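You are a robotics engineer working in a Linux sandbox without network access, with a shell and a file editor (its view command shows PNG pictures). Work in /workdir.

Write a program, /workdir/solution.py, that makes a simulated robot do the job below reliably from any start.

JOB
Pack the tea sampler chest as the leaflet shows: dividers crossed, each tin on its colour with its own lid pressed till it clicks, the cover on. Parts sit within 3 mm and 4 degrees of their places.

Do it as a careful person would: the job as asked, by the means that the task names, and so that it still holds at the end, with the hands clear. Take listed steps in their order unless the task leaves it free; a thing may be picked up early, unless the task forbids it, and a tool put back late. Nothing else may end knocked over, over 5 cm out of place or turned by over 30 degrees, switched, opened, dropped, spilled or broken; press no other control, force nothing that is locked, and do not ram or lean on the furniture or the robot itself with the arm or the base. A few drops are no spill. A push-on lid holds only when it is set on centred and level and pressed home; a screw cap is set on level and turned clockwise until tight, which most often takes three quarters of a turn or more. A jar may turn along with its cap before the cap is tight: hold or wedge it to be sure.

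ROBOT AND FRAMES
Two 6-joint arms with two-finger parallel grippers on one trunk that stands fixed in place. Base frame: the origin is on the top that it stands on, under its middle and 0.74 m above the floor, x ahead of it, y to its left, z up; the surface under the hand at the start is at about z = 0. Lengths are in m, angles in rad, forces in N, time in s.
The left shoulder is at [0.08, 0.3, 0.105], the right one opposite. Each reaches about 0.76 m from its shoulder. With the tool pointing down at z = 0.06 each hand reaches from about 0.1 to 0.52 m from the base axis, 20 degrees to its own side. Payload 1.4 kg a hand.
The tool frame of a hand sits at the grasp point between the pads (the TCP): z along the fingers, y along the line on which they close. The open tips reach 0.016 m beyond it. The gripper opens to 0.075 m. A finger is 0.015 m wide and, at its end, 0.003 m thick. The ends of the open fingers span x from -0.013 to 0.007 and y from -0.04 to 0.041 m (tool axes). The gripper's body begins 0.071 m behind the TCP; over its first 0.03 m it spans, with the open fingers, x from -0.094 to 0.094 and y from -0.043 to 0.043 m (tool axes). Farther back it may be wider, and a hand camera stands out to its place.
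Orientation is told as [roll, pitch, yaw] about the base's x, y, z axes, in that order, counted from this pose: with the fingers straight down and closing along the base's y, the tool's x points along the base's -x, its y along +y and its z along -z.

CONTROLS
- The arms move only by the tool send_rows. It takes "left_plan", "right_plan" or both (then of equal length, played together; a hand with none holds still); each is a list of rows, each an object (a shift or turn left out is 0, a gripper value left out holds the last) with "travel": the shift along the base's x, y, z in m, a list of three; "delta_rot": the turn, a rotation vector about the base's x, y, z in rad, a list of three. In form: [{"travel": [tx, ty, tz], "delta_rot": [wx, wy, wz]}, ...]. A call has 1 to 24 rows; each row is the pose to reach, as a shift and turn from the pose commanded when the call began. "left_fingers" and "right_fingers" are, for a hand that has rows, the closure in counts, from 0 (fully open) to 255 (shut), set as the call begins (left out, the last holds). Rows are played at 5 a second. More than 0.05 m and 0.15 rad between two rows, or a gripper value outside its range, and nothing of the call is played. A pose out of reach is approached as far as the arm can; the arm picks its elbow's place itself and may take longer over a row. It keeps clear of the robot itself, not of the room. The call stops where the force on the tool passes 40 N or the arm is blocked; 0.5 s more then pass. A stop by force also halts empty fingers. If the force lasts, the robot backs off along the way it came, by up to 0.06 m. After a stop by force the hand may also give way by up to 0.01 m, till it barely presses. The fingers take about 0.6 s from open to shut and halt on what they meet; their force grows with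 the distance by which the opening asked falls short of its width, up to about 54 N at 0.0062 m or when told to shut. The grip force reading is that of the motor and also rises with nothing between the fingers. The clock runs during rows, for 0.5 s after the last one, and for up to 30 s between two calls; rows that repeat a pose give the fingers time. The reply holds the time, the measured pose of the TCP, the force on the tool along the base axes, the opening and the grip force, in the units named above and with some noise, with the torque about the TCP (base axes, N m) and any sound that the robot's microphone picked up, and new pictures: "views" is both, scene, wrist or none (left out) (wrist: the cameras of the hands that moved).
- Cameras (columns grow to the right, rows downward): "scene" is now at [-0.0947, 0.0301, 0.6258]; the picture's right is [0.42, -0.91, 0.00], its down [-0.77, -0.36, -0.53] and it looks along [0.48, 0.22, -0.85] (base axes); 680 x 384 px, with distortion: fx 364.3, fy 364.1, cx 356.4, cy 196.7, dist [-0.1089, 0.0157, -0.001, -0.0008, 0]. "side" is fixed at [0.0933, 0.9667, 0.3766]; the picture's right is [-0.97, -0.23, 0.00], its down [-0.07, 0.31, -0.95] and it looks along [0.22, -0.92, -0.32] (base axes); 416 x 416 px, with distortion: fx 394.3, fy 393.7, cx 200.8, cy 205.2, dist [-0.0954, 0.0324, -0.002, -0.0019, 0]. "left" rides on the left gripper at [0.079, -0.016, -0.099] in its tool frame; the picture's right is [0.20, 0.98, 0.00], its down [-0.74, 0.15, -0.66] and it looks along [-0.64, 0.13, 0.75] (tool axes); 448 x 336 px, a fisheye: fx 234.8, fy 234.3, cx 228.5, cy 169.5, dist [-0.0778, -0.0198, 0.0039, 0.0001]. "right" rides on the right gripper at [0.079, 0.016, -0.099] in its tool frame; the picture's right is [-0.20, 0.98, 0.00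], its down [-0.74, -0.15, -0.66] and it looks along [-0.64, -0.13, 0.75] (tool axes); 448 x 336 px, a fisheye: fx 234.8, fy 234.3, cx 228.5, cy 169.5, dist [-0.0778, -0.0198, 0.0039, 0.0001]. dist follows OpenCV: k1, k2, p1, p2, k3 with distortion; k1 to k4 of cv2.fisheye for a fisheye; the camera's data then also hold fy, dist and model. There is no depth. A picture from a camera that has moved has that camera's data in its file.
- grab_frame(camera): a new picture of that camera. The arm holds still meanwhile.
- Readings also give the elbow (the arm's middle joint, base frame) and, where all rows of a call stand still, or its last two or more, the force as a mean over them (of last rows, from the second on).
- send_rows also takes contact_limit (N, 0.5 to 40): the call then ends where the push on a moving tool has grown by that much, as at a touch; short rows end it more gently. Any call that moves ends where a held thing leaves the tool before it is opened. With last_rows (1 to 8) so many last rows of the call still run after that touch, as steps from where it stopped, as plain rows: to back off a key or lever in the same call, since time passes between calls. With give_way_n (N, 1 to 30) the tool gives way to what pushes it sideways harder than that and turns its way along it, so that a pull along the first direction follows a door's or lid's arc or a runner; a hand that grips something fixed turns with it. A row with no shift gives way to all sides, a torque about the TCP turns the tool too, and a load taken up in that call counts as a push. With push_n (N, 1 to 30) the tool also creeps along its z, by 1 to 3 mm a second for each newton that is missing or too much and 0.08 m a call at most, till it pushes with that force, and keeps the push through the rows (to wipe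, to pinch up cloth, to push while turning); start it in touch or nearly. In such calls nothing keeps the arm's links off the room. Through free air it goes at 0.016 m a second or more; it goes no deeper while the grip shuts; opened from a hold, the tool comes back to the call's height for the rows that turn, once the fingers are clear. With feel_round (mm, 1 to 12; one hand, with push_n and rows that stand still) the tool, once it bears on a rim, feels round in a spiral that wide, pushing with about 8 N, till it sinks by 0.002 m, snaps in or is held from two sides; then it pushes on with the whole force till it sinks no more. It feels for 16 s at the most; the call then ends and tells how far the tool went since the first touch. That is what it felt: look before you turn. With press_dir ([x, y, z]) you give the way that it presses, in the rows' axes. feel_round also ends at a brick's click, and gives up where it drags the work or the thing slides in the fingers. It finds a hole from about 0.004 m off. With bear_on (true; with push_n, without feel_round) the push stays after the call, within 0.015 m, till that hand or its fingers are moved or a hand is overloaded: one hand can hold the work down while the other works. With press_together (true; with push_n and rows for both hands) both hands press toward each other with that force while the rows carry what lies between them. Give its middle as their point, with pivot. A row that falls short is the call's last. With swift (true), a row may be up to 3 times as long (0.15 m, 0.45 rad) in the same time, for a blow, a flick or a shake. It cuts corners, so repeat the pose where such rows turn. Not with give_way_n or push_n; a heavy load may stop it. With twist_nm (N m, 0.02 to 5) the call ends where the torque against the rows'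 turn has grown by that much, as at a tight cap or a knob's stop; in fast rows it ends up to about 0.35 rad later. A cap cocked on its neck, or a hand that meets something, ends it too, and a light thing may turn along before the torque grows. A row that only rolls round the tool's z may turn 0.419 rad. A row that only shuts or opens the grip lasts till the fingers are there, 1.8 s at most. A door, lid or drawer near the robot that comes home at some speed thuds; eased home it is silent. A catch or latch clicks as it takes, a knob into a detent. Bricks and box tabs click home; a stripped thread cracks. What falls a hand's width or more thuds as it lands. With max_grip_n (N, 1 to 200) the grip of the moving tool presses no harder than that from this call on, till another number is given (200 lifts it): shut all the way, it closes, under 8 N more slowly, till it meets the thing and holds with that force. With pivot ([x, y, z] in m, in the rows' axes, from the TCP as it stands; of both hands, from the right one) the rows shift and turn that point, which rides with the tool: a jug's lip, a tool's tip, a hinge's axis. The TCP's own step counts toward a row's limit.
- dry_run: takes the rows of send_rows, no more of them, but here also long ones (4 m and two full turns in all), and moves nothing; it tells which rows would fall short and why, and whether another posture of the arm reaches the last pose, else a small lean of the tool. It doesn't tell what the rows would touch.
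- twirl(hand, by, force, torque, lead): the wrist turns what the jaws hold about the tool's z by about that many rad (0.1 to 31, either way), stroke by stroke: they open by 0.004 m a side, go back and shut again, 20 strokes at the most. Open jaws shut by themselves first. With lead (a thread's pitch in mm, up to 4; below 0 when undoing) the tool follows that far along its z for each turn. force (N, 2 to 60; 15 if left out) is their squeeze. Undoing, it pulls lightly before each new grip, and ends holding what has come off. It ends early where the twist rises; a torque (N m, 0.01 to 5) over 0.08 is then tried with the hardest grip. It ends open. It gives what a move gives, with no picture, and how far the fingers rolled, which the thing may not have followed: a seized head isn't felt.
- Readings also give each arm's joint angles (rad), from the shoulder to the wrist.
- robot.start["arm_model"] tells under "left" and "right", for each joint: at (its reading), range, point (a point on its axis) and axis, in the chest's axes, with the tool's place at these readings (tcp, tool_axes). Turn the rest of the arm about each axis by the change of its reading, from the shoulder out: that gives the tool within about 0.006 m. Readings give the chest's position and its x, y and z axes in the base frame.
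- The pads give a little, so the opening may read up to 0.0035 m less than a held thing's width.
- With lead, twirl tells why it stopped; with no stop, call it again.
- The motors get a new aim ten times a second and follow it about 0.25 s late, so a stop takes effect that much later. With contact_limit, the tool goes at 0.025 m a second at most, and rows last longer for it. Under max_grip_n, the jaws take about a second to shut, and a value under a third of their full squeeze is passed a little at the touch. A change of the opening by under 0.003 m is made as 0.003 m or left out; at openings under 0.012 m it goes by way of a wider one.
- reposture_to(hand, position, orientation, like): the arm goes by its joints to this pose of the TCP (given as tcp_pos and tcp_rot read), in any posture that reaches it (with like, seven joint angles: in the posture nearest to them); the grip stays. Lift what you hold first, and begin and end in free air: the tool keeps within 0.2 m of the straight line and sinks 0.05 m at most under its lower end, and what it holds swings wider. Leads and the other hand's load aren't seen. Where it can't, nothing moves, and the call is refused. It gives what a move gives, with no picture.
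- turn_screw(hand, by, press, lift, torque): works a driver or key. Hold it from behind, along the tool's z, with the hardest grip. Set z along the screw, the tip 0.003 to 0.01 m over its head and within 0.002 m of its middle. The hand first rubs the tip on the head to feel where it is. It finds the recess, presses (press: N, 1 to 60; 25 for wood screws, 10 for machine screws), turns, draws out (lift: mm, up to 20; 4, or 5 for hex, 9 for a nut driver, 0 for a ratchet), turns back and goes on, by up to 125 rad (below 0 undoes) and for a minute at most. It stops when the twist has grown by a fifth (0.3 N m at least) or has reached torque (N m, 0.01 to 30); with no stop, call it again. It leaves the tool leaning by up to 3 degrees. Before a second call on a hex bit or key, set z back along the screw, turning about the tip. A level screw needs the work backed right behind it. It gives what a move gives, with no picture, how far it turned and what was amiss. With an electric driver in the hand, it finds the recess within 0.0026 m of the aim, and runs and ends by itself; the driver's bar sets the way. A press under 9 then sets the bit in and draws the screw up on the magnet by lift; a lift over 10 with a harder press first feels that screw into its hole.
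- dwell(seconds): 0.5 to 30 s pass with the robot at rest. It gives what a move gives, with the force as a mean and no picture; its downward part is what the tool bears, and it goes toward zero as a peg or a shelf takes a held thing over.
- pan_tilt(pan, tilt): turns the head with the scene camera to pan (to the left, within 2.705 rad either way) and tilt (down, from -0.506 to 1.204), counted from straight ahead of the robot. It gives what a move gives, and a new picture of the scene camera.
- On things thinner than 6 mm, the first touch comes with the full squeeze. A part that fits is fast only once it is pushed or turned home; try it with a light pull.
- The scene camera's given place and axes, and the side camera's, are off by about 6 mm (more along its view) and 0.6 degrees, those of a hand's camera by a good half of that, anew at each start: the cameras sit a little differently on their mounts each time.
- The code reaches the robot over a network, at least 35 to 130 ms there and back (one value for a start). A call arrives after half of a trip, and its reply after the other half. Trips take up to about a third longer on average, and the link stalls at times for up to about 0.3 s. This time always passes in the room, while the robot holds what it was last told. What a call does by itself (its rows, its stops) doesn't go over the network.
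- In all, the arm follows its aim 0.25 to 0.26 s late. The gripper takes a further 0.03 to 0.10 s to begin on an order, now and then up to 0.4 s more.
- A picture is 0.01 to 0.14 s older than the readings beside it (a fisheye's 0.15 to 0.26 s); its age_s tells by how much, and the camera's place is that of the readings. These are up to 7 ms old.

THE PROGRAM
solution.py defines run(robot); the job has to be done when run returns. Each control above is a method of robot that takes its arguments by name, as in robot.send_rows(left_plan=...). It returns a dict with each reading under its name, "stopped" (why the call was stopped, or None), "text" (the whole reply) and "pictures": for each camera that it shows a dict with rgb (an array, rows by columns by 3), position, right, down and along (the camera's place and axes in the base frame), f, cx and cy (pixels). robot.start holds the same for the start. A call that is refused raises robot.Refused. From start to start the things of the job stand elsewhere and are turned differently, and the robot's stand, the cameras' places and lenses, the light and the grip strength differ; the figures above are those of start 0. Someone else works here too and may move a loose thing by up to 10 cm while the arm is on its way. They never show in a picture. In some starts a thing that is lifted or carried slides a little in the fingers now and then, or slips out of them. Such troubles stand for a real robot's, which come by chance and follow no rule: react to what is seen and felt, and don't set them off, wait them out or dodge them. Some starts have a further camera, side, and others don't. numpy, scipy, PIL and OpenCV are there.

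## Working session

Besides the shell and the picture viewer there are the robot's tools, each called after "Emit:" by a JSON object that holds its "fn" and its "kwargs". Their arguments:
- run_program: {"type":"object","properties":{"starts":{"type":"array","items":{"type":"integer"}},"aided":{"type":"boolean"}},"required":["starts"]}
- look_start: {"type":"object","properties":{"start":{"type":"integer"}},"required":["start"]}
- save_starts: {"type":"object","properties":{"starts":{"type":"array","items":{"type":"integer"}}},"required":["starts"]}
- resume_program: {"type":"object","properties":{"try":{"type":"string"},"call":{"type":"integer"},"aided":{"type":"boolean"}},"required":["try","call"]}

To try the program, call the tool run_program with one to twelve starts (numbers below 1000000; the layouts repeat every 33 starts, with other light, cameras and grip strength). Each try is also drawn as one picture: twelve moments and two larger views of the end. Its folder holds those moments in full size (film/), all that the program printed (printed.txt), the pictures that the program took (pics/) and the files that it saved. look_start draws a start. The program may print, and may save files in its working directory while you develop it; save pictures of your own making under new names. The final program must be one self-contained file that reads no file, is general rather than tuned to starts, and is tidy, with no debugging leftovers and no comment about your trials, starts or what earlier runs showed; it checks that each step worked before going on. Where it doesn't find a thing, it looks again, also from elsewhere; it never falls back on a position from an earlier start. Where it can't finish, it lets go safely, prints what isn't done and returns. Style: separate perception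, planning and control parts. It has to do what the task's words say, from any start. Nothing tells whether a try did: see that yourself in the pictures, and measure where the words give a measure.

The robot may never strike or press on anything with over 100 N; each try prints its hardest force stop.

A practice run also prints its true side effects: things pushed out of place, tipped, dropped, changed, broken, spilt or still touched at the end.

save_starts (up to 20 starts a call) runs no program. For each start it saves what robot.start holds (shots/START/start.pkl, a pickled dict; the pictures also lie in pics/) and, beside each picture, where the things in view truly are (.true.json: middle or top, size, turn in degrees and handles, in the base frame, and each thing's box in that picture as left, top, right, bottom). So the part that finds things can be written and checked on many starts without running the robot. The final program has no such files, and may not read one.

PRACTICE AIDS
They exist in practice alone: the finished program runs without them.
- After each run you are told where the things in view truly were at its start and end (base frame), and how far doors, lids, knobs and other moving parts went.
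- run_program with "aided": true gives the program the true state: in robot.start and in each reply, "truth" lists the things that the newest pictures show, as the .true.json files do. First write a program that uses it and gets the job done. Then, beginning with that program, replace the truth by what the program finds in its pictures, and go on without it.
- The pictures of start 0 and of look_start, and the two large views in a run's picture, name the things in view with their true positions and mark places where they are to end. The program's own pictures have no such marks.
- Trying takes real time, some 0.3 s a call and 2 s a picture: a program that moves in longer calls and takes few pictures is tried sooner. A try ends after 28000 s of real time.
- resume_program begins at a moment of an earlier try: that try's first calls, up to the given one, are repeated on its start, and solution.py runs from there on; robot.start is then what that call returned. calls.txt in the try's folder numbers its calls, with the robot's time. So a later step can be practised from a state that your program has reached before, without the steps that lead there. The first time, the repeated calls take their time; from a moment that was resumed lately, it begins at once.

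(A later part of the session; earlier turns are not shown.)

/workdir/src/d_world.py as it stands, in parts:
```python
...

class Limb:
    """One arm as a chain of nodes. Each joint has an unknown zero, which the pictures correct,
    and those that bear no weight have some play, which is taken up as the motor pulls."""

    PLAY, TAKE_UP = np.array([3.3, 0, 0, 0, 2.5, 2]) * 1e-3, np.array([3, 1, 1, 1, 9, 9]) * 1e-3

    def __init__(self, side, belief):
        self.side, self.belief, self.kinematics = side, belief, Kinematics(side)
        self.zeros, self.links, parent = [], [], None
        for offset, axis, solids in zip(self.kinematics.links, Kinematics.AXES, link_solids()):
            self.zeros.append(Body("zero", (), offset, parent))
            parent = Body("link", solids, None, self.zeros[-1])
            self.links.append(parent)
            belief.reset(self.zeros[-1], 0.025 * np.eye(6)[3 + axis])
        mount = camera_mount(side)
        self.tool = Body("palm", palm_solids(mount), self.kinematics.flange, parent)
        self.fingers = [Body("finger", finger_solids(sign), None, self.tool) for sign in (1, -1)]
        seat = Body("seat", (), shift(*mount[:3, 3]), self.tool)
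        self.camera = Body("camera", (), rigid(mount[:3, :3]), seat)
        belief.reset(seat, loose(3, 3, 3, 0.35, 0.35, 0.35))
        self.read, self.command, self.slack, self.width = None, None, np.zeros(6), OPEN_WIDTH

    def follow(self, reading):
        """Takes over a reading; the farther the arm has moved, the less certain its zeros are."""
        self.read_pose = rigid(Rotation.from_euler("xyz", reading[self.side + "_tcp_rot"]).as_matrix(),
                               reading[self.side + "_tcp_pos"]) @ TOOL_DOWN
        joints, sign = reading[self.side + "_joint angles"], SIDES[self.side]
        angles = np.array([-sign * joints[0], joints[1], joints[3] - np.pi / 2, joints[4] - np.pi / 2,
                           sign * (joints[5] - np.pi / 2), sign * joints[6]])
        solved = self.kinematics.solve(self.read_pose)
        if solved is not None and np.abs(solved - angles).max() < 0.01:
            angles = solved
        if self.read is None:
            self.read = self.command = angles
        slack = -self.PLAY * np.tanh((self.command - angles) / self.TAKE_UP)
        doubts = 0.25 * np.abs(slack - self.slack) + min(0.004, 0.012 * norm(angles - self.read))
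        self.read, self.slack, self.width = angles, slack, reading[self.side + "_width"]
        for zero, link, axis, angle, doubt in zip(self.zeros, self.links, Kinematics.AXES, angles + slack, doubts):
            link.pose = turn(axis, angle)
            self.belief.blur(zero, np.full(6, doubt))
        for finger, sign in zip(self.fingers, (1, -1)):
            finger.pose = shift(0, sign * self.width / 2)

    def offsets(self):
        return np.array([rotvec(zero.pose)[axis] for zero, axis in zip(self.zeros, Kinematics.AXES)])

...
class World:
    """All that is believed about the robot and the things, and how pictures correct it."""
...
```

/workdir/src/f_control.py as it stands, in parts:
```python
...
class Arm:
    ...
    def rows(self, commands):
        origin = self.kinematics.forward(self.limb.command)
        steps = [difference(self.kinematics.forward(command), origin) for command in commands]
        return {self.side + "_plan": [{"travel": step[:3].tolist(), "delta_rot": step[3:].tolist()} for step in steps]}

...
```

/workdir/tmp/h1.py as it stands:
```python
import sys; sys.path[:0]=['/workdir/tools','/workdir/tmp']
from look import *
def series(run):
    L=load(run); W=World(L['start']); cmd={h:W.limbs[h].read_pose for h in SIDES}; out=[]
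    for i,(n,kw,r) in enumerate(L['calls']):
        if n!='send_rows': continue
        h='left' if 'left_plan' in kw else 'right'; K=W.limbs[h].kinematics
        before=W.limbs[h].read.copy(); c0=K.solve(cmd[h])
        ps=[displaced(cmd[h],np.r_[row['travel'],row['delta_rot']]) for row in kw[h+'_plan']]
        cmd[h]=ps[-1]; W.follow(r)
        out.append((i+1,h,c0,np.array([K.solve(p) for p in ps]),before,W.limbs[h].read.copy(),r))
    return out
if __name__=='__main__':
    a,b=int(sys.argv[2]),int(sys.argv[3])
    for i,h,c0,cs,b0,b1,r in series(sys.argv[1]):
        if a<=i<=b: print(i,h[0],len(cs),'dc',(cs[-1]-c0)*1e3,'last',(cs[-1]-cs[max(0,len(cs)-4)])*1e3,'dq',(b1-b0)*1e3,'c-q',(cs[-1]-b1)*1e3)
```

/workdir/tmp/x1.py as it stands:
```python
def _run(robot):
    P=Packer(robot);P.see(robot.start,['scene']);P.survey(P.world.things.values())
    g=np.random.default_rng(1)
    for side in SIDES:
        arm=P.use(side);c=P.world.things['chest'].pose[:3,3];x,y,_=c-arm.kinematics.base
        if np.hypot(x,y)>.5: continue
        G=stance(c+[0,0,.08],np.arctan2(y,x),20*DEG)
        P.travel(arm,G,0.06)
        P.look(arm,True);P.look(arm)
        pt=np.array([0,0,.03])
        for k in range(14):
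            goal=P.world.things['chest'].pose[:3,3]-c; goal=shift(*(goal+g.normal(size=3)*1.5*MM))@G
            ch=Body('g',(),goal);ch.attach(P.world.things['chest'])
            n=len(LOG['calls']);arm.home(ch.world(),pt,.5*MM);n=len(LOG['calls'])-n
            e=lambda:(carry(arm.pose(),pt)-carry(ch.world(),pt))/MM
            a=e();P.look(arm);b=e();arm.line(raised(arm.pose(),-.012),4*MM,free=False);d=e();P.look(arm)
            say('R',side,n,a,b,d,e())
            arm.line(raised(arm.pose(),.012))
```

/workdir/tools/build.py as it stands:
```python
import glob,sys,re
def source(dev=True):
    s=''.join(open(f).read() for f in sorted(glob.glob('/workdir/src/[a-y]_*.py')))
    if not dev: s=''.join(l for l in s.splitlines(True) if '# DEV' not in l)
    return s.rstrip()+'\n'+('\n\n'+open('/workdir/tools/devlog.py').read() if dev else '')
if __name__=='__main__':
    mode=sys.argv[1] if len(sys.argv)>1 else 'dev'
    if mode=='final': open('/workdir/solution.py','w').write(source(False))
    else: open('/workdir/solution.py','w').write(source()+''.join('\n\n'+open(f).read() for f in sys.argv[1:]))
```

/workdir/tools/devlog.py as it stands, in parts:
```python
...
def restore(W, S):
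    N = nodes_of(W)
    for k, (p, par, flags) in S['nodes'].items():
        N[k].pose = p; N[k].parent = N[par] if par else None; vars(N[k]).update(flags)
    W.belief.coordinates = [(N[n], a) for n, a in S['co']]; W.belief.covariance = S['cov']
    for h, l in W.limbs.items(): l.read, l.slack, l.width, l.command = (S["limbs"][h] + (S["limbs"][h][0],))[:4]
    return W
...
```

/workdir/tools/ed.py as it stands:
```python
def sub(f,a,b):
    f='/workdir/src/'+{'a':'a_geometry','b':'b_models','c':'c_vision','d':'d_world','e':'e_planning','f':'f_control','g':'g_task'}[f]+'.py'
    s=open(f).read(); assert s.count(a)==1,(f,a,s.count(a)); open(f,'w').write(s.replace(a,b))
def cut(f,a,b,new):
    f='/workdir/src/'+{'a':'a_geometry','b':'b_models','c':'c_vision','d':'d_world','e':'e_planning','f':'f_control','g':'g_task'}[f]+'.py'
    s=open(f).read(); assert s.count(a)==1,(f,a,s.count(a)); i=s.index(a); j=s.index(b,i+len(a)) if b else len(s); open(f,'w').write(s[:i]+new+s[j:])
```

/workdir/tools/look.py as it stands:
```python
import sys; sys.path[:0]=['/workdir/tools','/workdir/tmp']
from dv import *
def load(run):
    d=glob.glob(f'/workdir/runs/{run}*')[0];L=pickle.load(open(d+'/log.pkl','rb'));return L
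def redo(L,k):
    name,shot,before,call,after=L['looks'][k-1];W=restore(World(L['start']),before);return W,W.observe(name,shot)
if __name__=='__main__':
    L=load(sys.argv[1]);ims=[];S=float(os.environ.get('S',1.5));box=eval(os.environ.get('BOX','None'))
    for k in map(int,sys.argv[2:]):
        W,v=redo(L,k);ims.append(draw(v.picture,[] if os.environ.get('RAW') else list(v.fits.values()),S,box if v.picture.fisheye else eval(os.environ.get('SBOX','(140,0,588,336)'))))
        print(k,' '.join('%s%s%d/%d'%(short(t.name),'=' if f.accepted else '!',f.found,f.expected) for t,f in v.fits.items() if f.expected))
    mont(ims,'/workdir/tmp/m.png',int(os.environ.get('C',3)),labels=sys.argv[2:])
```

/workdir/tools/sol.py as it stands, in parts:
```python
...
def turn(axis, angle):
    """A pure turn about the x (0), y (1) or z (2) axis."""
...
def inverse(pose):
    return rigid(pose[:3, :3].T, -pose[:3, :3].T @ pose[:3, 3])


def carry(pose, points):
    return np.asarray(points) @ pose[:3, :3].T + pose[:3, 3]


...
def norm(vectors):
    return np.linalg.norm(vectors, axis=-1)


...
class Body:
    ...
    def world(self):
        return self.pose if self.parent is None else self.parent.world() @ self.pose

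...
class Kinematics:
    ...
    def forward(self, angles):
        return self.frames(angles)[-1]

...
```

```bash
cd /workdir && grep '\] R ' runs/016_start30/notes.txt; grep -c ' home ' runs/016_start30/notes.txt; tail -5 runs/016_start30/notes.txt
```

```text
[18/7] R left 5 [ 0.1 -0.6  0.4] [ 0.3 -0.5  0.4] [ -0.6  -0.  -10.8] [ -0.4   0.2 -10.7]
[25/9] R left 3 [0.5 0.3 0.9] [0.  0.4 1. ] [  0.8   1.4 -11.8] [ -0.1   0.4 -11.8]
[32/11] R left 3 [-0.2  0.5  0.3] [-0.4  0.2  0.6] [ -1.3  -0.4 -11.7] [ -0.8   0.6 -11.6]
[44/13] R left 8 [-0.2  0.1  0.2] [0.2 0.8 0.3] [  0.6   1.1 -11.3] [  0.4   0.6 -11.1]
[51/15] R left 3 [-0.2  0.2  0.3] [-0.4 -0.1  0.3] [ -1.3  -1.8 -10.5] [ -0.5  -0.1 -10.4]
[58/17] R left 3 [ 0.5 -0.2  0.8] [ 0.5 -0.1  1.1] [-0.  -2.4 -9.5] [  1.3  -1.1 -10. ]
[68/19] R left 6 [-0.3 -0.2 -0.5] [-1.2 -0.5 -0.5] [ -0.8  -0.1 -10.4] [ -1.6   0.  -10.3]
[74/21] R left 2 [-0.2 -0.5 -0.7] [-0.1  0.3 -0.6] [ -0.2   0.3 -11.5] [ -0.3   0.4 -11.1]
[82/23] R left 4 [-0.1 -0.1  1.3] [-0.6  0.1  1.7] [-0.1  0.  -9.2] [-1.1  0.5 -9.3]
[91/25] R left 5 [-0.1 -0.2 -0.1] [-1.7 -0.7  0.1] [ -0.1  -1.4 -11.5] [ -0.6  -1.5 -11.3]
[97/27] R left 2 [ 0.1 -0.5 -0.5] [ 1.3  0.3 -0.4] [  1.3   1.  -11.5] [  1.    0.8 -11.3]
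[106/29] R left 5 [-0.2  0.1 -1.1] [-0.9 -0.1 -0.5] [ -0.7   0.7 -10.5] [ -1.7   0.8 -10.1]
[121/31] R left 11 [-0.7  0.6 -1.2] [-0.7  1.5 -1.2] [ -1.1   1.9 -12.4] [ -1.2   2.  -12.2]
[131/33] R left 6 [ 0.1 -0.1  0.3] [0.5 0.7 0.6] [ 0.4  0.7 -9. ] [ 0.2  0.9 -8.9]
[146/38] R right 4 [ 0.5  0.2 -0.3] [0.3 0.6 0.1] [ -1.1   0.2 -12.3] [ -0.5  -0.6 -12.1]
[158/40] R right 8 [ 0.1  0.1 -1.2] [-0.  -0.2 -1.9] [ -1.3   0.1 -15. ] [ -1.1  -1.4 -15.3]
[170/42] R right 8 [-0.4 -0.6 -0.7] [-1.8  1.  -0.8] [ -2.8   2.  -12. ] [ -2.   -0.  -12.2]
[179/44] R right 5 [-0.3  0.3 -0.5] [ 0.5 -0.3 -0. ] [ -1.5  -0.3 -13.3] [ -0.7  -1.7 -12.8]
[187/46] R right 4 [0.3 0.2 0.4] [-0.2  0.5  0.9] [ -2.    0.4 -13. ] [ -1.1  -0.7 -13. ]
[193/48] R right 2 [ 0.1  0.5 -0.8] [ 0.3  0.1 -1. ] [ -0.3  -1.2 -12.8] [ -0.5  -1.1 -12.7]
[203/50] R right 6 [ 0.2  0.1 -1. ] [-0.4  0.4 -0.6] [  1.4  -0.6 -11.6] [ -0.2   0.6 -11.1]
[212/52] R right 5 [-0.5 -0.4 -0.7] [-0.8 -0.5 -0.6] [  1.5  -1.3 -11.8] [ -0.6  -0.2 -11.6]
[224/54] R right 8 [ 0.3  0.6 -0.4] [ 0.2  0.7 -0.1] [  0.    0.9 -10.5] [  0.2   0.8 -10. ]
[231/56] R right 3 [-0.2 -0.4 -1.4] [-1.1  0.2 -1.7] [ -2.5  -0.6 -14. ] [ -2.2  -1.1 -14.4]
[236/58] R right 1 [-0.2  0.2 -0.3] [-0.2  0.1 -0.2] [ 1.6  0.6 -8.6] [ 0.3  0.6 -8.2]
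[245/60] R right 5 [0.7 0.1 0.2] [-0.3  0.1  0. ] [ -0.5  -0.6 -13.3] [ -1.   -0.8 -13. ]
[251/62] R right 2 [ 0.  -0.1 -0. ] [ 0.1 -0.2  0. ] [ -1.1   0.2 -10.6] [ -0.5  -0.8 -10.6]
[259/64] R right 4 [ 0.1  0.6 -1.1] [-1.   0.8 -1.1] [ -0.9  -0.5 -14.4] [ -1.3  -0.3 -14. ]
159
[255/62]     home 3 [ 0.6 -1.3 -1.1]
[256/62]     home 4 [-0.1 -0.6  1.1]
[257/63]       look right che=478/541 cov=262/410 bt=17/25 dd=51/82 blo=107/140 pd=59/67 rt=64/69 gl=23/34 yl=48/57
[259/64]       look right che=452/535 cov=261/406 bt=18/27 dd=53/81 blo=96/125 pd=64/72 rt=63/66 gl=21/33 yl=41/43
[259/64] R right 4 [ 0.1  0.6 -1.1] [-1.   0.8 -1.1] [ -0.9  -0.5 -14.4] [ -1.3  -0.3 -14. ]
```

```bash
cd /workdir && cat > tmp/h3.py <<'E'
import sys; sys.path[:0]=['/workdir/tools','/workdir/tmp']
from look import *
from h1 import series
np.set_printoptions(precision=1,suppress=True,linewidth=250,formatter={'float':lambda v:'%5.1f'%v})
run=sys.argv[1];L=load(run);S={s[0]:s for s in series(run)};W=World(L['start']);pt=np.array([0,0,.03])
for k,(name,shot,before,call,after) in enumerate(L['looks']):
    if name=='scene' or not int(sys.argv[2])<=k<int(sys.argv[3]): continue
    l=W.limbs[name];e=[]
    for s in (before,after):
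        restore(W,s);ch=W.things['chest'].world();p=carry(l.tool.world(),pt);e.append((ch[:3,:3]@carry(inverse(ch),p),l.offsets()))
    i,h,c0,cs,b0,b1,r=S[call];sw=b1[0]
    print(k,'c0-q0',(c0-b0)*1e3,'dq',(b1-b0)*1e3,'c-q',(cs[-1]-b1)*1e3,'vis rad,tan,z',turn(2,-sw)[:3,:3]@(e[1][0]-e[0][0])*1e3,'off',e[1][1]*1e3)
E
python3 tmp/h3.py 016_start30 5 64 | cut -c1-215
```

```text
5 c0-q0 [  5.5  10.5   6.0  -6.6   0.2  -0.5] dq [ -4.1   0.8  -1.4   1.6   0.4   1.0] c-q [  0.6  -1.4  -1.2  -1.6  -0.2  -0.2] vis rad,tan,z [  0.1   0.7  -0.1] off [-10.9 -35.0  36.9 -38.1  24.9  16.9]
6 c0-q0 [  0.2  10.6   9.0 -14.9   0.4   1.6] dq [  0.7  -2.1   2.0  -1.8  -0.3  -0.6] c-q [ -1.2   1.6  -4.7   1.9   0.4   1.0] vis rad,tan,z [  0.0  -0.5  -0.2] off [-11.3 -34.4  36.9 -39.2  24.0  16.4]
7 c0-q0 [ -0.5   0.1   8.5  -8.4   1.1   0.6] dq [ -1.9   0.6  -0.9   1.2   1.0  -0.1] c-q [  2.6  -0.8   0.2  -1.4  -1.0  -0.2] vis rad,tan,z [ -0.2   1.1   0.1] off [ -8.0 -34.9  37.1 -39.3  23.8  16.4]
8 c0-q0 [ -1.7  10.9   3.9  -3.8   0.4  -0.5] dq [  1.4   1.1  -1.8   1.7   0.2   0.6] c-q [  0.5  -1.3   1.2  -1.9  -0.1  -0.6] vis rad,tan,z [ -0.0  -1.0  -0.1] off [-10.7 -34.9  37.5 -39.7  23.5  15.7]
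9 c0-q0 [ -5.0  10.7   2.1  -2.2  -0.3   1.3] dq [  4.9  -0.1  -1.1   1.2  -0.3  -0.8] c-q [ -1.7  -1.1  -4.4   4.4   0.6   0.4] vis rad,tan,z [  0.0  -1.6   0.0] off [-14.5 -35.4  38.0 -40.4  23.1  15.4]
10 c0-q0 [  1.7   5.6   7.3  -7.0   0.0  -0.1] dq [ -1.0  -0.9   0.3   0.7  -0.3  -1.0] c-q [ -0.6  -0.3  -5.7   4.9   0.6   0.8] vis rad,tan,z [ -0.1   0.7  -0.1] off [-12.6 -35.7  38.6 -40.4  23.4  15.6]
11 c0-q0 [  7.5   7.9   9.8  -9.0  -2.9  -3.0] dq [ -3.4  -3.4   3.9  -2.4  -2.8  -2.5] c-q [  0.7   1.4  -4.2   3.1   3.9   3.0] vis rad,tan,z [  0.2   1.9   0.0] off [ -7.7 -35.9  38.7 -40.7  24.4  15.5]
12 c0-q0 [ -0.2   7.0  11.8 -10.5  -0.8  -0.8] dq [  1.2   0.0  -0.7  -0.3   0.2   0.8] c-q [ -0.4  -2.0   0.4   1.0   0.2  -0.7] vis rad,tan,z [ -0.1  -1.1   0.0] off [-10.0 -36.0  38.8 -41.2  23.3  14.7]
13 c0-q0 [ -5.3   7.9   4.3  -4.9   1.0   2.2] dq [  2.9   0.2  -0.3   0.0   1.3   1.0] c-q [  0.2  -4.0  -3.3   2.6  -1.3  -1.6] vis rad,tan,z [ -0.0  -0.5  -0.0] off [-11.2 -36.2  39.0 -41.4  22.7  14.7]
14 c0-q0 [  3.1   8.6   7.0  -5.4  -0.7  -1.1] dq [ -0.6   1.8  -4.4   7.6   0.3   0.6] c-q [ -2.0  -5.6   0.8  -4.9   0.2  -0.5] vis rad,tan,z [  0.1   0.4  -0.2] off [-10.0 -35.2  38.9 -42.4  22.2  14.4]
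15 c0-q0 [  5.0  12.0  -1.1  -0.1   0.4   0.5] dq [ -0.1   0.2  -1.0   0.9  -2.0   0.1] c-q [ -2.8  -0.9  -6.8   3.8   2.1  -0.6] vis rad,tan,z [ -0.2  -1.3   0.1] off [-13.3 -35.4  38.8 -42.2  22.3  12.5]
16 c0-q0 [  3.9   6.5  10.2  -8.6  -1.1   0.4] dq [ -4.0  -1.2   4.3  -3.1   0.3   1.0] c-q [  1.4   0.5 -12.1   7.8   0.2  -1.4] vis rad,tan,z [  0.5   2.8   0.2] off [ -5.6 -35.6  38.3 -42.7  22.2  12.6]
17 c0-q0 [  0.9   5.5   6.6  -5.4  -0.1  -2.4] dq [ -0.0   0.1  -0.8   2.7   0.0  -0.0] c-q [ -0.6  -5.4   0.2  -1.9   0.3  -0.3] vis rad,tan,z [ -0.1  -1.4  -0.1] off [ -8.7 -35.6  38.8 -43.3  21.3  11.8]
18 c0-q0 [ -0.6   9.0  11.7 -11.7   0.7   0.8] dq [  1.0  -1.3   0.5   2.8   0.3   0.9] c-q [  0.1  -3.9  -1.1  -2.0  -0.3  -2.0] vis rad,tan,z [  0.2  -0.6  -0.1] off [ -9.8 -35.4  38.7 -43.8  21.1  11.2]
19 c0-q0 [ -5.4   9.7  -0.1   2.9   2.7  -0.6] dq [  2.9  -0.4  -0.2  -0.4  -0.3  -0.8] c-q [  0.4  -2.2  -4.4   6.1  -0.2   0.1] vis rad,tan,z [ -0.6   0.7  -0.1] off [ -6.9 -35.0  38.5 -42.7  20.9   9.9]
20 c0-q0 [  0.1   7.5   9.4  -8.4   0.1  -1.3] dq [  0.0  -0.0  -1.5   3.5   0.0  -0.0] c-q [ -0.0  -2.6  -3.1   2.3   0.2  -0.5] vis rad,tan,z [  0.3  -0.1   0.1] off [ -7.1 -34.8  38.0 -43.5  20.9   9.8]
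21 c0-q0 [ -4.5   9.9   5.0  -5.9   1.0   1.4] dq [  2.4  -1.2  -0.1   4.3  -0.1  -0.4] c-q [  1.0   0.8  -7.1   1.3   0.1  -1.0] vis rad,tan,z [  0.6   0.3   0.2] off [ -5.3 -35.0  37.8 -45.0  20.0   8.6]
22 c0-q0 [ -0.2   8.0   8.5  -8.3   0.1  -1.3] dq [ -1.0  -0.3  -0.4   3.7   0.3   1.0] c-q [  1.7  -0.1  -6.8   2.0  -0.1  -1.8] vis rad,tan,z [ -0.2   0.7  -0.1] off [ -4.4 -34.8  38.2 -45.1  20.8   8.8]
23 c0-q0 [ -3.2   6.0   8.0  -8.7  -1.6  -0.7] dq [  1.6  -1.2  -0.1   1.4  -0.2  -0.6] c-q [  2.0  -1.5  -1.9  -1.3   0.9  -0.2] vis rad,tan,z [ -0.5  -0.3  -0.1] off [ -4.5 -35.0  38.7 -44.6  19.3   9.2]
24 c0-q0 [ -0.3   6.6   8.6  -3.8  -0.1  -1.5] dq [  4.2   0.3  -1.9   1.7  -2.1  -0.2] c-q [ -2.9  -3.0  -0.0  -1.6   2.3  -0.4] vis rad,tan,z [ -0.4  -2.2  -0.2] off [-10.5 -35.4  39.9 -44.2  20.1   7.7]
25 c0-q0 [ -3.2   8.5   3.4  -1.0  -1.9  -1.8] dq [  1.4  -0.7   0.5  -0.9   0.2   0.6] c-q [  1.9  -2.2  -3.1   3.7   0.6  -1.2] vis rad,tan,z [  0.2   2.7   0.0] off [ -3.3 -35.2  39.6 -44.4  19.8   8.0]
26 c0-q0 [  0.3  13.3   2.2  -3.2  -1.7  -0.2] dq [  1.0  -0.1  -0.7   0.8  -2.3  -0.9] c-q [ -0.6  -2.8  -1.9   2.0   3.0   0.0] vis rad,tan,z [ -0.0  -0.4   0.0] off [ -4.1 -35.3  39.6 -44.5  20.1   7.9]
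27 c0-q0 [  6.7  10.9  -3.3   3.1  -1.2  -3.8] dq [ -1.9  -1.6   0.0   3.6  -0.6  -2.0] c-q [ -0.2   1.4  -8.7   4.1   0.8   1.4] vis rad,tan,z [  0.6  -1.1   0.2] off [ -6.0 -35.9  39.9 -46.0  18.8   7.1]
28 c0-q0 [ -0.3  12.9   5.3  -8.3  -0.5  -2.1] dq [  0.6   0.8  -3.9   7.1  -0.1  -0.6] c-q [  0.8  -1.0  -4.7   0.7   0.1  -0.4] vis rad,tan,z [ -0.0  -0.4  -0.1] off [ -6.4 -35.6  39.9 -46.7  18.1   6.1]
29 c0-q0 [ -3.9  10.2   4.3  -4.3  -0.2  -1.0] dq [  4.3  -1.2   1.1  -0.9  -0.4  -1.2] c-q [ -0.2  -0.3  -1.4   2.0   0.3   0.5] vis rad,tan,z [ -0.6   0.1  -0.1] off [ -6.9 -35.7  40.1 -45.3  18.9   6.2]
30 c0-q0 [  0.6  10.0  10.8 -11.6   0.0  -0.3] dq [ -0.2  -0.4  -0.3   0.7   0.1   0.2] c-q [  0.7  -1.1   0.0   0.3  -0.2  -1.1] vis rad,tan,z [ -0.1   0.1   0.0] off [ -6.6 -36.1  40.5 -45.0  19.2   6.3]
31 c0-q0 [  7.3  12.7  -0.4   0.8  -0.6  -2.0] dq [ -2.4  -0.2  -0.3   1.5  -0.2  -0.6] c-q [  1.1   0.7  -7.2   5.1   0.2   0.1] vis rad,tan,z [  0.1   1.0   0.2] off [ -4.5 -36.4  40.2 -45.5  19.2   5.8]
32 c0-q0 [  1.0  13.4   7.8  -9.5  -0.3  -1.2] dq [  0.5  -1.4   0.3   2.1  -0.4  -1.4] c-q [  0.5   1.9  -7.8   4.6   0.4   0.7] vis rad,tan,z [  0.3  -0.3  -0.1] off [ -4.7 -35.4  39.5 -45.9  19.0   5.9]
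34 c0-q0 [  3.7  16.1   4.8  -4.5  -1.1  -2.7] dq [ -1.1   0.7  -1.0   2.3  -3.0   0.1] c-q [ -0.6   4.2  -2.3   0.8   2.5  -0.8] vis rad,tan,z [  4.1   3.0  -1.9] off [ -6.4   7.4  -1.3 -14.1  27.9  -5.6]
35 c0-q0 [ -0.6   4.2  -2.3   0.8   2.5  -0.8] dq [  0.6  -1.8   2.9  -3.1   0.1   0.3] c-q [  1.1   6.7  -6.3   6.2  -1.5  -1.5] vis rad,tan,z [ -0.2   0.2  -0.0] off [ -6.5   6.7  -0.2 -14.2  28.3  -5.6]
36 c0-q0 [ -4.4  10.9   4.9  -1.9  -0.6  -2.8] dq [  1.6  -1.6   1.4  -1.8   0.2   0.4] c-q [  1.6   2.0  -4.4   5.8  -0.7  -2.1] vis rad,tan,z [  0.0   1.7   0.1] off [ -3.2   6.9  -0.7 -13.7  28.8  -4.5]
37 c0-q0 [ -0.9  12.6   2.1  -4.4  -0.6  -2.4] dq [  1.0  -1.4   1.0  -0.6   0.3   0.9] c-q [  0.2   1.8  -4.0   4.6  -0.9  -2.8] vis rad,tan,z [ -0.3  -0.9  -0.2] off [ -5.7   6.5   0.4 -13.8  29.4  -4.4]
38 c0-q0 [ -5.5  -8.6   3.0  -0.1   0.3  -1.8] dq [  2.3   0.6   1.6  -0.2   0.2   0.7] c-q [  0.9   1.3  -2.3   2.4  -1.1  -1.8] vis rad,tan,z [  0.1   0.6   0.1] off [ -4.5   6.1   0.7 -14.1  29.6  -4.5]
39 c0-q0 [ -1.2  12.2   4.2  -3.0  -1.4  -0.9] dq [  3.8  -1.1   1.4   0.7  -2.9  -2.6] c-q [ -2.6   3.0  -2.2   1.5   2.6   1.3] vis rad,tan,z [ -0.6  -2.5  -0.3] off [ -8.9   4.4   4.1 -14.5  29.1  -4.5]
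40 c0-q0 [  4.6 -11.1   5.2  -4.7   0.5  -0.7] dq [ -4.0   1.5  -0.8   1.4   0.3   0.9] c-q [  0.8  -1.0  -1.1   1.6  -1.2  -2.3] vis rad,tan,z [  0.7   2.7   0.4] off [ -3.6   2.8   5.4 -16.5  30.1  -5.0]
41 c0-q0 [ -1.8  11.0  10.0  -7.5  -0.1  -0.3] dq [ -0.6  -1.0   1.0   3.0   1.5   1.5] c-q [  2.1   1.5  -2.9   0.0  -2.2  -2.9] vis rad,tan,z [ -0.1  -0.3  -0.2] off [ -3.9   3.0   5.8 -16.7  29.1  -4.8]
42 c0-q0 [ -5.8  10.9   4.9  -1.6  -1.2   0.1] dq [  3.0  -0.4  -1.0   1.4   0.3   0.9] c-q [ -0.2   0.4  -0.4   2.3  -0.7  -2.5] vis rad,tan,z [  0.1  -1.0   0.1] off [ -6.3   2.7   6.0 -16.9  29.2  -5.2]
43 c0-q0 [ -2.4  10.9   2.5  -3.2   0.5  -0.7] dq [  1.0   0.1  -2.6   5.5  -0.3  -0.9] c-q [  0.8  -0.2   1.2  -1.9  -0.6  -0.5] vis rad,tan,z [  0.1  -0.6   0.0] off [ -7.3   2.5   6.4 -17.9  29.6  -5.1]
44 c0-q0 [ -5.2  10.6   7.3  -4.0  -1.0  -1.3] dq [  3.5  -0.9   0.1   0.8  -0.2  -0.4] c-q [ -0.9   0.8  -1.9   2.5  -0.3  -0.0] vis rad,tan,z [  0.1   0.0   0.2] off [ -7.6   2.1   6.5 -18.1  29.4  -5.1]
45 c0-q0 [ -2.0  10.3   0.6  -1.6   0.2   1.6] dq [  0.1  -1.0   3.1  -2.0  -0.0  -0.1] c-q [  1.3   1.0  -4.8   5.3  -0.7  -1.0] vis rad,tan,z [ -0.1   0.0   0.3] off [ -7.1   0.7   7.4 -18.0  29.1  -4.6]
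46 c0-q0 [ -0.9  -1.3   6.8  -4.6  -0.5  -0.4] dq [  0.2  -0.3  -0.0   0.3  -0.1  -0.2] c-q [  0.2  -0.0  -0.1  -0.2  -0.5  -0.5] vis rad,tan,z [ -0.2   0.1  -0.3] off [ -7.0   1.0   8.2 -18.3  29.3  -4.8]
47 c0-q0 [  0.1  13.2   5.4 -10.0  -0.9  -1.5] dq [ -0.1  -0.4  -0.6   1.0   0.0   0.1] c-q [ -0.5   0.2   0.4  -0.9  -0.5  -0.5] vis rad,tan,z [ -0.0  -0.0  -0.2] off [ -7.1   1.3   8.4 -18.8  29.4  -4.8]
48 c0-q0 [ -5.7  -0.8   2.7   0.9  -0.5  -0.4] dq [  4.8  -1.6   0.7   0.9   1.1   0.2] c-q [ -2.6   0.4  -2.3   2.7  -1.7  -0.8] vis rad,tan,z [  0.2  -1.3   0.0] off [-10.1   1.0   9.0 -19.4  28.8  -4.4]
49 c0-q0 [  1.7   9.3  11.2  -7.6  -0.4  -0.8] dq [ -2.0  -0.6   0.1   0.5  -0.0  -0.0] c-q [ -0.7  -0.5  -1.7   3.1  -0.6  -0.5] vis rad,tan,z [  0.1   1.7   0.2] off [ -6.5   0.7   8.7 -19.4  29.1  -4.3]
50 c0-q0 [ -6.9  -2.8   6.7  -6.2   0.6  -0.9] dq [  5.0  -2.7   3.0  -2.3   0.0   0.0] c-q [ -2.8   1.4  -4.7   4.7  -0.9  -0.6] vis rad,tan,z [ -0.2  -1.6  -0.2] off [-10.3   0.9   9.2 -19.3  29.3  -4.7]
51 c0-q0 [  2.2   6.9  13.7  -9.2  -0.1   0.5] dq [ -2.0  -1.5   1.8  -0.3   0.0   0.0] c-q [ -1.1   0.2  -3.5   2.6  -0.7  -0.9] vis rad,tan,z [  0.0   1.8   0.1] off [ -6.2   0.5   9.4 -19.5  29.6  -4.6]
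52 c0-q0 [ -6.6  12.3   1.0  -0.3   1.1   0.5] dq [  3.3   0.3  -1.6   1.3  -0.1  -0.3] c-q [ -0.8   0.9  -3.9   2.4  -0.9  -0.5] vis rad,tan,z [ -0.1  -0.5  -0.0] off [ -7.2   0.6   9.4 -19.4  29.6  -4.3]
53 c0-q0 [ -0.6  12.6   8.2  -9.5  -0.2   0.2] dq [  0.5  -0.9  -0.3   1.1   0.5   1.4] c-q [ -0.5   2.1  -5.2   2.6  -1.2  -2.2] vis rad,tan,z [  0.2  -0.4   0.1] off [ -8.0   1.0   8.6 -19.6  29.3  -4.5]
54 c0-q0 [  5.3  -9.6   0.6   0.3  -1.6  -0.6] dq [ -3.9   2.4  -2.6   2.2  -0.0  -0.1] c-q [  0.3  -1.8   0.2   1.1  -0.3  -0.5] vis rad,tan,z [ -0.0   1.6   0.0] off [ -4.9   1.1   8.4 -19.6  29.8  -4.0]
55 c0-q0 [ -1.5  13.2   3.0  -6.8   1.2   1.9] dq [  2.5  -2.5   5.4  -4.0   0.5   1.4] c-q [ -1.5   3.1  -7.8   7.3  -1.6  -2.6] vis rad,tan,z [  0.1  -1.8  -0.1] off [ -8.2   1.8   7.7 -19.6  28.9  -4.8]
56 c0-q0 [ -1.1  -0.3   2.2  -4.2   0.1   1.6] dq [  0.6   0.1  -0.6   0.4   0.5   1.3] c-q [  0.0   1.4  -6.7   3.5  -1.2  -2.4] vis rad,tan,z [ -0.2   0.1   0.0] off [ -8.2   2.2   6.9 -19.1  29.4  -5.0]
57 c0-q0 [  1.1  10.8  17.1 -14.8  -0.3   0.2] dq [ -0.6  -2.9   3.3   2.5   0.2   0.6] c-q [ -1.1   4.4 -10.6   1.4  -0.8  -1.3] vis rad,tan,z [  0.7   0.3   0.3] off [ -7.6   3.1   4.8 -19.5  29.4  -4.8]
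58 c0-q0 [ -0.3   6.6  13.7 -11.6  -1.4  -0.5] dq [  1.3   0.3  -0.9   0.5   0.2   0.7] c-q [ -1.6  -1.7   1.9  -1.8  -1.5  -1.3] vis rad,tan,z [ -0.6  -0.3  -0.3] off [ -8.5   3.7   4.9 -18.5  29.8  -4.7]
59 c0-q0 [ -0.1  11.9   0.5  -2.0  -0.9   0.6] dq [ -1.0   1.2  -2.8   3.7  -1.3  -0.9] c-q [  0.6  -2.6   3.9  -4.9  -0.1   0.1] vis rad,tan,z [ -0.2   1.3   0.1] off [ -6.0   2.6   6.2 -18.9  30.8  -3.5]
60 c0-q0 [  3.8  -3.9   8.3  -8.2  -5.0   2.4] dq [ -3.0   0.2   0.2   1.6   2.7   1.9] c-q [ -0.2  -2.2  -1.6  -1.0  -2.3  -3.2] vis rad,tan,z [  0.4  -0.4   0.3] off [ -6.8   1.6   6.9 -20.0  30.5  -3.8]
61 c0-q0 [ -1.7   8.5  13.2 -14.6   0.2   1.3] dq [  1.5  -1.4   1.3   0.1   0.2   0.5] c-q [ -0.2  -0.7  -2.6   0.4  -1.1  -1.5] vis rad,tan,z [ -0.1  -1.1  -0.2] off [ -8.8   1.7   7.5 -20.1  30.0  -4.0]
62 c0-q0 [ -5.8   6.7   5.8  -0.1  -1.3  -2.2] dq [  3.5  -1.4   0.9   0.6  -0.2  -0.5] c-q [ -0.8  -2.4  -0.5   2.3  -0.4   0.3] vis rad,tan,z [ -0.2   0.5  -0.3] off [ -7.7   2.0   8.0 -19.9  30.1  -3.7]
63 c0-q0 [  0.1   9.5  -0.1   1.0   1.3  -0.5] dq [ -0.9  -0.1  -1.1   1.1   0.3   0.8] c-q [  0.3  -3.7   1.5   1.8  -1.6  -1.4] vis rad,tan,z [ -0.1   0.7   0.1] off [ -6.5   1.4   8.5 -20.0  30.6  -3.8]
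```

```bash
cd /workdir && cat > tmp/h4.py <<'E'
import sys; sys.path[:0]=['/workdir/tools','/workdir/tmp']
from look import *
from h1 import series
np.set_printoptions(precision=1,suppress=True,linewidth=250,formatter={'float':lambda v:'%5.1f'%v})
run=sys.argv[1];L=load(run);SS=series(run);S={s[0]:s for s in SS};W=World(L['start']);pt=np.array([0,0,.03])
out={}
for side,rng in (('left',range(5,33)),('right',range(36,64))):
  E={}
  for k in rng:
    name,shot,before,call,after=L['looks'][k]
    l=W.limbs[name];restore(W,after);ch=W.things['chest'].world()
    if k==rng[0]: ch0=ch
    p=carry(ch0@inverse(ch)@l.tool.world(),pt);pr=carry(l.kinematics.forward(l.read),pt);b=l.kinematics.base
    E[call]=(np.arctan2(*(p-b)[1::-1])-np.arctan2(*(pr-b)[1::-1]))*1e3
  m=np.mean(list(E.values()));q0=S[min(E)][5][0];rows=[]
  for i in range(min(E)-3,max(E)+1):
    if i in S:
        _,h,c0,cs,b0,b1,r=S[i];rows.append(((cs[-1][0]-q0)*1e3,(b1[0]-q0)*1e3,E[i]-m if i in E else np.nan,np.array(r[side+'_torque']),np.array(r[side+'_ft_force']),r[side+'_tcp_pos']))
  out[side]=rows
  for c,q,e,T,F,p in rows[:62]:
    tq=np.cross(np.array(p)-l.kinematics.base,F)[2]+T[2]
    print('%s c %5.1f q %5.1f c-q %5.1f tq %5.2f'%(side[0],c,q,c-q,tq),'' if np.isnan(e) else 't-q %5.1f t %5.1f'%(e,q+e))
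pickle.dump(out,open('tmp/h4.pkl','wb'))
E
python3 tmp/h4.py 016_start30
```

```text
l c   0.0 q   1.3 c-q  -1.3 tq -0.07 
l c   2.2 q   0.5 c-q   1.7 tq  0.23 
l c   9.6 q   4.1 c-q   5.5 tq  0.17 
l c   0.6 q   0.0 c-q   0.6 tq -0.03 t-q   0.9 t   0.9
l c  -1.0 q  -1.2 c-q   0.2 tq  0.20 
l c  -1.7 q  -0.5 c-q  -1.2 tq -0.26 t-q   1.5 t   0.9
l c   0.4 q   2.3 c-q  -1.9 tq -0.44 
l c -10.8 q  -9.6 c-q  -1.3 tq -0.02 
l c   5.5 q   1.2 c-q   4.4 tq -0.19 
l c  -1.6 q  -1.1 c-q  -0.5 tq  0.05 
l c  -0.5 q  -3.0 c-q   2.6 tq  0.24 t-q   1.2 t  -1.8
l c  -5.2 q  -3.5 c-q  -1.7 tq -0.10 
l c  -1.6 q  -2.1 c-q   0.5 tq -0.02 t-q   0.0 t  -2.0
l c  -2.4 q   0.4 c-q  -2.9 tq  0.06 
l c  -9.2 q  -4.0 c-q  -5.1 tq  0.08 
l c  -0.8 q   0.0 c-q  -0.9 tq -0.26 
l c  -9.2 q  -4.2 c-q  -5.0 tq  0.14 
l c  -1.1 q   0.7 c-q  -1.7 tq -0.29 t-q  -2.3 t  -1.6
l c   2.5 q   0.8 c-q   1.7 tq -0.22 
l c  -0.7 q  -0.2 c-q  -0.6 tq  0.33 t-q  -1.4 t  -1.6
l c   0.6 q   0.3 c-q   0.3 tq  0.14 
l c  10.1 q   4.8 c-q   5.4 tq -0.02 
l c   1.8 q   0.1 c-q   1.7 tq -0.07 
l c  10.2 q   4.5 c-q   5.7 tq -0.11 
l c   1.6 q  -2.9 c-q   4.5 tq -0.07 
l c   9.2 q   4.1 c-q   5.1 tq -0.20 
l c   1.2 q   1.4 c-q  -0.2 tq -0.11 
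l c   1.8 q  -0.4 c-q   2.2 tq -0.10 
l c  10.1 q   2.6 c-q   7.5 tq  0.12 
l c  -0.1 q  -0.8 c-q   0.7 tq  0.18 t-q   2.1 t   1.2
l c  -1.0 q  -0.8 c-q  -0.2 tq -0.04 
l c  -0.1 q   0.4 c-q  -0.4 tq -0.35 t-q   0.7 t   1.0
l c   1.4 q   1.0 c-q   0.4 tq -0.27 
l c -12.3 q  -9.6 c-q  -2.8 tq -0.03 
l c   4.6 q   4.0 c-q   0.6 tq -0.04 
l c -12.8 q  -7.4 c-q  -5.3 tq  0.29 
l c  -4.4 q  -4.5 c-q   0.2 tq -0.12 t-q  -1.3 t  -5.8
l c  -4.7 q  -7.9 c-q   3.1 tq -0.07 
l c -10.5 q  -8.5 c-q  -2.0 tq  0.46 t-q   1.8 t  -6.7
l c  -6.6 q  -7.9 c-q   1.3 tq -0.14 
l c   7.4 q   0.6 c-q   6.8 tq -0.12 
l c  -2.4 q  -3.7 c-q   1.3 tq -0.34 
l c   5.9 q   1.0 c-q   5.0 tq -0.05 
l c  -1.9 q   0.9 c-q  -2.8 tq  0.06 t-q  -1.7 t  -0.8
l c   3.5 q  -0.4 c-q   3.9 tq  0.02 
l c  -3.1 q  -4.5 c-q   1.4 tq  0.16 t-q   2.6 t  -1.9
l c  -5.7 q  -3.6 c-q  -2.1 tq  0.01 
l c -18.5 q -16.1 c-q  -2.4 tq -0.13 
l c  -1.8 q  -8.5 c-q   6.7 tq -0.16 
l c -11.0 q -13.4 c-q   2.4 tq -0.08 
l c  -3.0 q  -6.7 c-q   3.7 tq -0.18 
l c  -9.1 q  -9.3 c-q   0.3 tq -0.07 
l c  -9.2 q -10.2 c-q   0.9 tq  0.08 
l c -10.7 q -10.2 c-q  -0.6 tq -0.12 t-q   0.7 t  -9.5
l c  -9.1 q  -8.5 c-q  -0.6 tq -0.28 
l c  -7.4 q  -7.5 c-q   0.1 tq  0.18 t-q  -1.6 t  -9.1
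l c  -7.2 q  -8.7 c-q   1.5 tq -0.16 
l c  10.5 q   6.4 c-q   4.1 tq -0.16 
l c  -7.7 q  -2.3 c-q  -5.4 tq -0.01 
l c   0.9 q   0.5 c-q   0.4 tq  0.22 t-q   0.2 t   0.7
l c   0.3 q   0.1 c-q   0.1 tq -0.06 
l c   0.1 q   0.1 c-q  -0.0 tq  0.06 t-q   0.2 t   0.4
r c  10.8 q   8.0 c-q   2.8 tq -0.19 
r c  -5.2 q   2.3 c-q  -7.5 tq -0.25 
r c  -6.0 q  -1.6 c-q  -4.4 tq -0.24 
r c   1.6 q   0.0 c-q   1.6 tq  0.22 t-q   1.7 t   1.7
r c  -1.4 q  -0.5 c-q  -0.9 tq  0.03 
r c   0.7 q   0.5 c-q   0.2 tq  0.10 t-q   1.1 t   1.6
r c   0.6 q   2.2 c-q  -1.7 tq -0.03 
r c  -6.1 q  -2.0 c-q  -4.1 tq -0.17 
r c   1.3 q   1.5 c-q  -0.2 tq -0.33 
r c   2.1 q   2.0 c-q   0.1 tq  0.09 
r c  -7.6 q  -2.8 c-q  -4.9 tq  0.01 
r c   0.6 q  -0.7 c-q   1.3 tq -0.21 
r c   8.2 q   4.2 c-q   4.1 tq -0.16 
r c   1.4 q   2.3 c-q  -0.9 tq -0.40 
r c  -7.9 q  -2.3 c-q  -5.5 tq  0.12 
r c   0.8 q  -0.0 c-q   0.9 tq  0.00 t-q   1.8 t   1.7
r c  -0.9 q   0.2 c-q  -1.2 tq  0.23 
r c   1.4 q   4.0 c-q  -2.6 tq -0.23 t-q  -1.1 t   2.8
r c   6.3 q   3.3 c-q   3.0 tq  0.21 
r c  13.6 q   9.5 c-q   4.0 tq  0.11 
r c  -3.5 q   1.0 c-q  -4.5 tq  0.14 
r c  13.8 q   8.1 c-q   5.7 tq -0.52 
r c   5.0 q   5.7 c-q  -0.7 tq -0.03 
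r c  -3.3 q   3.4 c-q  -6.7 tq  0.30 
r c   6.4 q   6.5 c-q  -0.1 tq -0.23 
r c   6.4 q   4.4 c-q   2.0 tq -0.17 
r c  13.7 q   9.0 c-q   4.6 tq -0.12 
r c   5.8 q   5.0 c-q   0.8 tq  0.06 t-q   2.3 t   7.4
r c   4.0 q   5.8 c-q  -1.8 tq -0.19 
r c   7.3 q   5.2 c-q   2.1 tq  0.24 t-q   0.7 t   5.9
r c   3.0 q   5.0 c-q  -2.0 tq -0.20 
r c  -3.9 q   1.6 c-q  -5.5 tq -0.15 
r c   4.4 q   6.5 c-q  -2.1 tq  0.11 
r c  -4.1 q   1.4 c-q  -5.6 tq -0.27 
r c   4.2 q   5.6 c-q  -1.4 tq -0.10 
r c  -4.4 q   1.5 c-q  -5.8 tq -0.10 
r c   4.2 q   4.5 c-q  -0.2 tq  0.11 t-q   0.4 t   4.9
r c   4.4 q   6.8 c-q  -2.4 tq  0.20 
r c   8.6 q   7.7 c-q   0.8 tq  0.09 t-q  -2.0 t   5.7
r c   6.5 q   6.4 c-q   0.0 tq  0.16 
r c  -7.4 q   0.8 c-q  -8.3 tq  0.37 
r c  -7.9 q  -3.5 c-q  -4.4 tq -0.08 
r c  -1.2 q   0.4 c-q  -1.5 tq  0.38 
r c  -8.5 q  -3.3 c-q  -5.2 tq  0.04 
r c  -0.8 q   0.1 c-q  -0.9 tq -0.07 t-q  -0.1 t   0.0
r c   0.6 q   2.6 c-q  -2.0 tq -0.27 
r c   4.0 q   2.7 c-q   1.3 tq -0.31 t-q  -2.3 t   0.4
r c   0.8 q   1.4 c-q  -0.6 tq  0.17 
r c   1.5 q   1.5 c-q   0.0 tq  0.05 
r c   0.9 q   1.8 c-q  -0.9 tq -0.18 
r c   2.2 q   2.0 c-q   0.2 tq  0.04 t-q  -1.0 t   1.0
r c   1.2 q   1.1 c-q   0.1 tq  0.23 
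r c   0.5 q   1.0 c-q  -0.5 tq  0.29 t-q  -0.2 t   0.7
r c   1.0 q   2.7 c-q  -1.7 tq -0.03 
r c  13.5 q  10.4 c-q   3.1 tq -0.38 
r c  -4.2 q   2.8 c-q  -7.1 tq  0.07 
r c   5.1 q   6.3 c-q  -1.2 tq  0.05 
r c  -3.4 q   2.9 c-q  -6.3 tq -0.06 
r c   5.1 q   6.4 c-q  -1.3 tq -0.03 
r c  -3.3 q   2.4 c-q  -5.7 tq  0.09 
r c   4.6 q   7.2 c-q  -2.6 tq  0.22 t-q  -1.4 t   5.7
r c   8.5 q   6.9 c-q   1.7 tq  0.06 
```

```bash
cd /workdir/tools && python3 - <<'E'
from ed import *
cut('d','class Limb:','    def __init__','''class Limb:
    """One arm as a chain of nodes. Each joint has an unknown zero, which the pictures correct,
    and those that bear no weight have some play, which trails the way that they last moved."""

    PLAY = np.array([2.9, 0, 0, 0, 1.5, 1.5]) * 1e-3

''')
sub('d','''        slack = -self.PLAY * np.tanh((self.command - angles) / self.TAKE_UP)
        doubts = 0.25 * np.abs(slack - self.slack) + min(0.004, 0.012 * norm(angles - self.read))
''','''        slack = np.clip(self.slack - (angles - self.read), -self.PLAY, self.PLAY)
        doubts = 0.25 * np.abs(slack - self.slack) + min(0.004, 0.012 * norm(angles - self.read))
''')
E
cd .. && python3 tools/build.py tmp/x1.py
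```

```text
(no output)
```

Emit:
{"fn": "run_program", "kwargs": {"starts": [30]}}

```text
start 30: the program ran to its end; ended at 315 s after 245 calls; force stops 0; side effects: none; picture: runs/017_start30/film.png
truly, at the start (base frame, m): sampler chest middle [0.31, 0.046, 0.021], turned -88.0 degrees; dark divider middle [0.202, 0.259, 0.025], turned -74.0 degrees; pale divider middle [0.252, 0.273, 0.025], turned -74.0 degrees; red tea tin middle [0.425, -0.125, 0.029], turned -147.0 degrees; yellow tea tin middle [0.292, -0.315, 0.029], turned -3.0 degrees; green tea tin middle [0.505, -0.311, 0.029], turned -154.0 degrees; blue tea tin middle [0.312, -0.113, 0.029], turned -140.0 degrees; chest cover middle [0.424, 0.252, 0.035], turned -86.0 degrees; red tin lid middle [0.207, -0.21, 0.008], turned 150.0 degrees; yellow tin lid middle [0.455, 0.094, 0.008], turned 119.0 degrees; green tin lid middle [0.144, 0.083, 0.008], turned -87.0 degrees; blue tin lid middle [0.092, -0.087, 0.008], turned -158.0 degrees; divider block middle [0.227, 0.266, 0.01], turned -74.0 degrees; leaflet middle [0.637, 0.123, 0.133], turned -96.0 degrees
truly, at the end (base frame, m): sampler chest middle [0.31, 0.046, 0.021], turned -88.0 degrees; dark divider middle [0.202, 0.259, 0.025], turned -74.0 degrees; pale divider middle [0.252, 0.273, 0.025], turned -74.0 degrees; red tea tin middle [0.425, -0.125, 0.029], turned -147.0 degrees; yellow tea tin middle [0.292, -0.315, 0.029], turned -3.0 degrees; green tea tin middle [0.505, -0.311, 0.029], turned -154.0 degrees; blue tea tin middle [0.312, -0.113, 0.029], turned -140.0 degrees; chest cover middle [0.424, 0.252, 0.035], turned -86.0 degrees; red tin lid middle [0.207, -0.21, 0.008], turned 150.0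 degrees; yellow tin lid middle [0.455, 0.094, 0.008], turned 119.0 degrees; green tin lid middle [0.144, 0.083, 0.008], turned -87.0 degrees; blue tin lid middle [0.092, -0.087, 0.008], turned -158.0 degrees; divider block middle [0.227, 0.266, 0.01], turned -74.0 degrees; leaflet middle [0.637, 0.123, 0.133], turned -96.0 degrees
calls 245 looks 64 cpu 22 t 314.6
```

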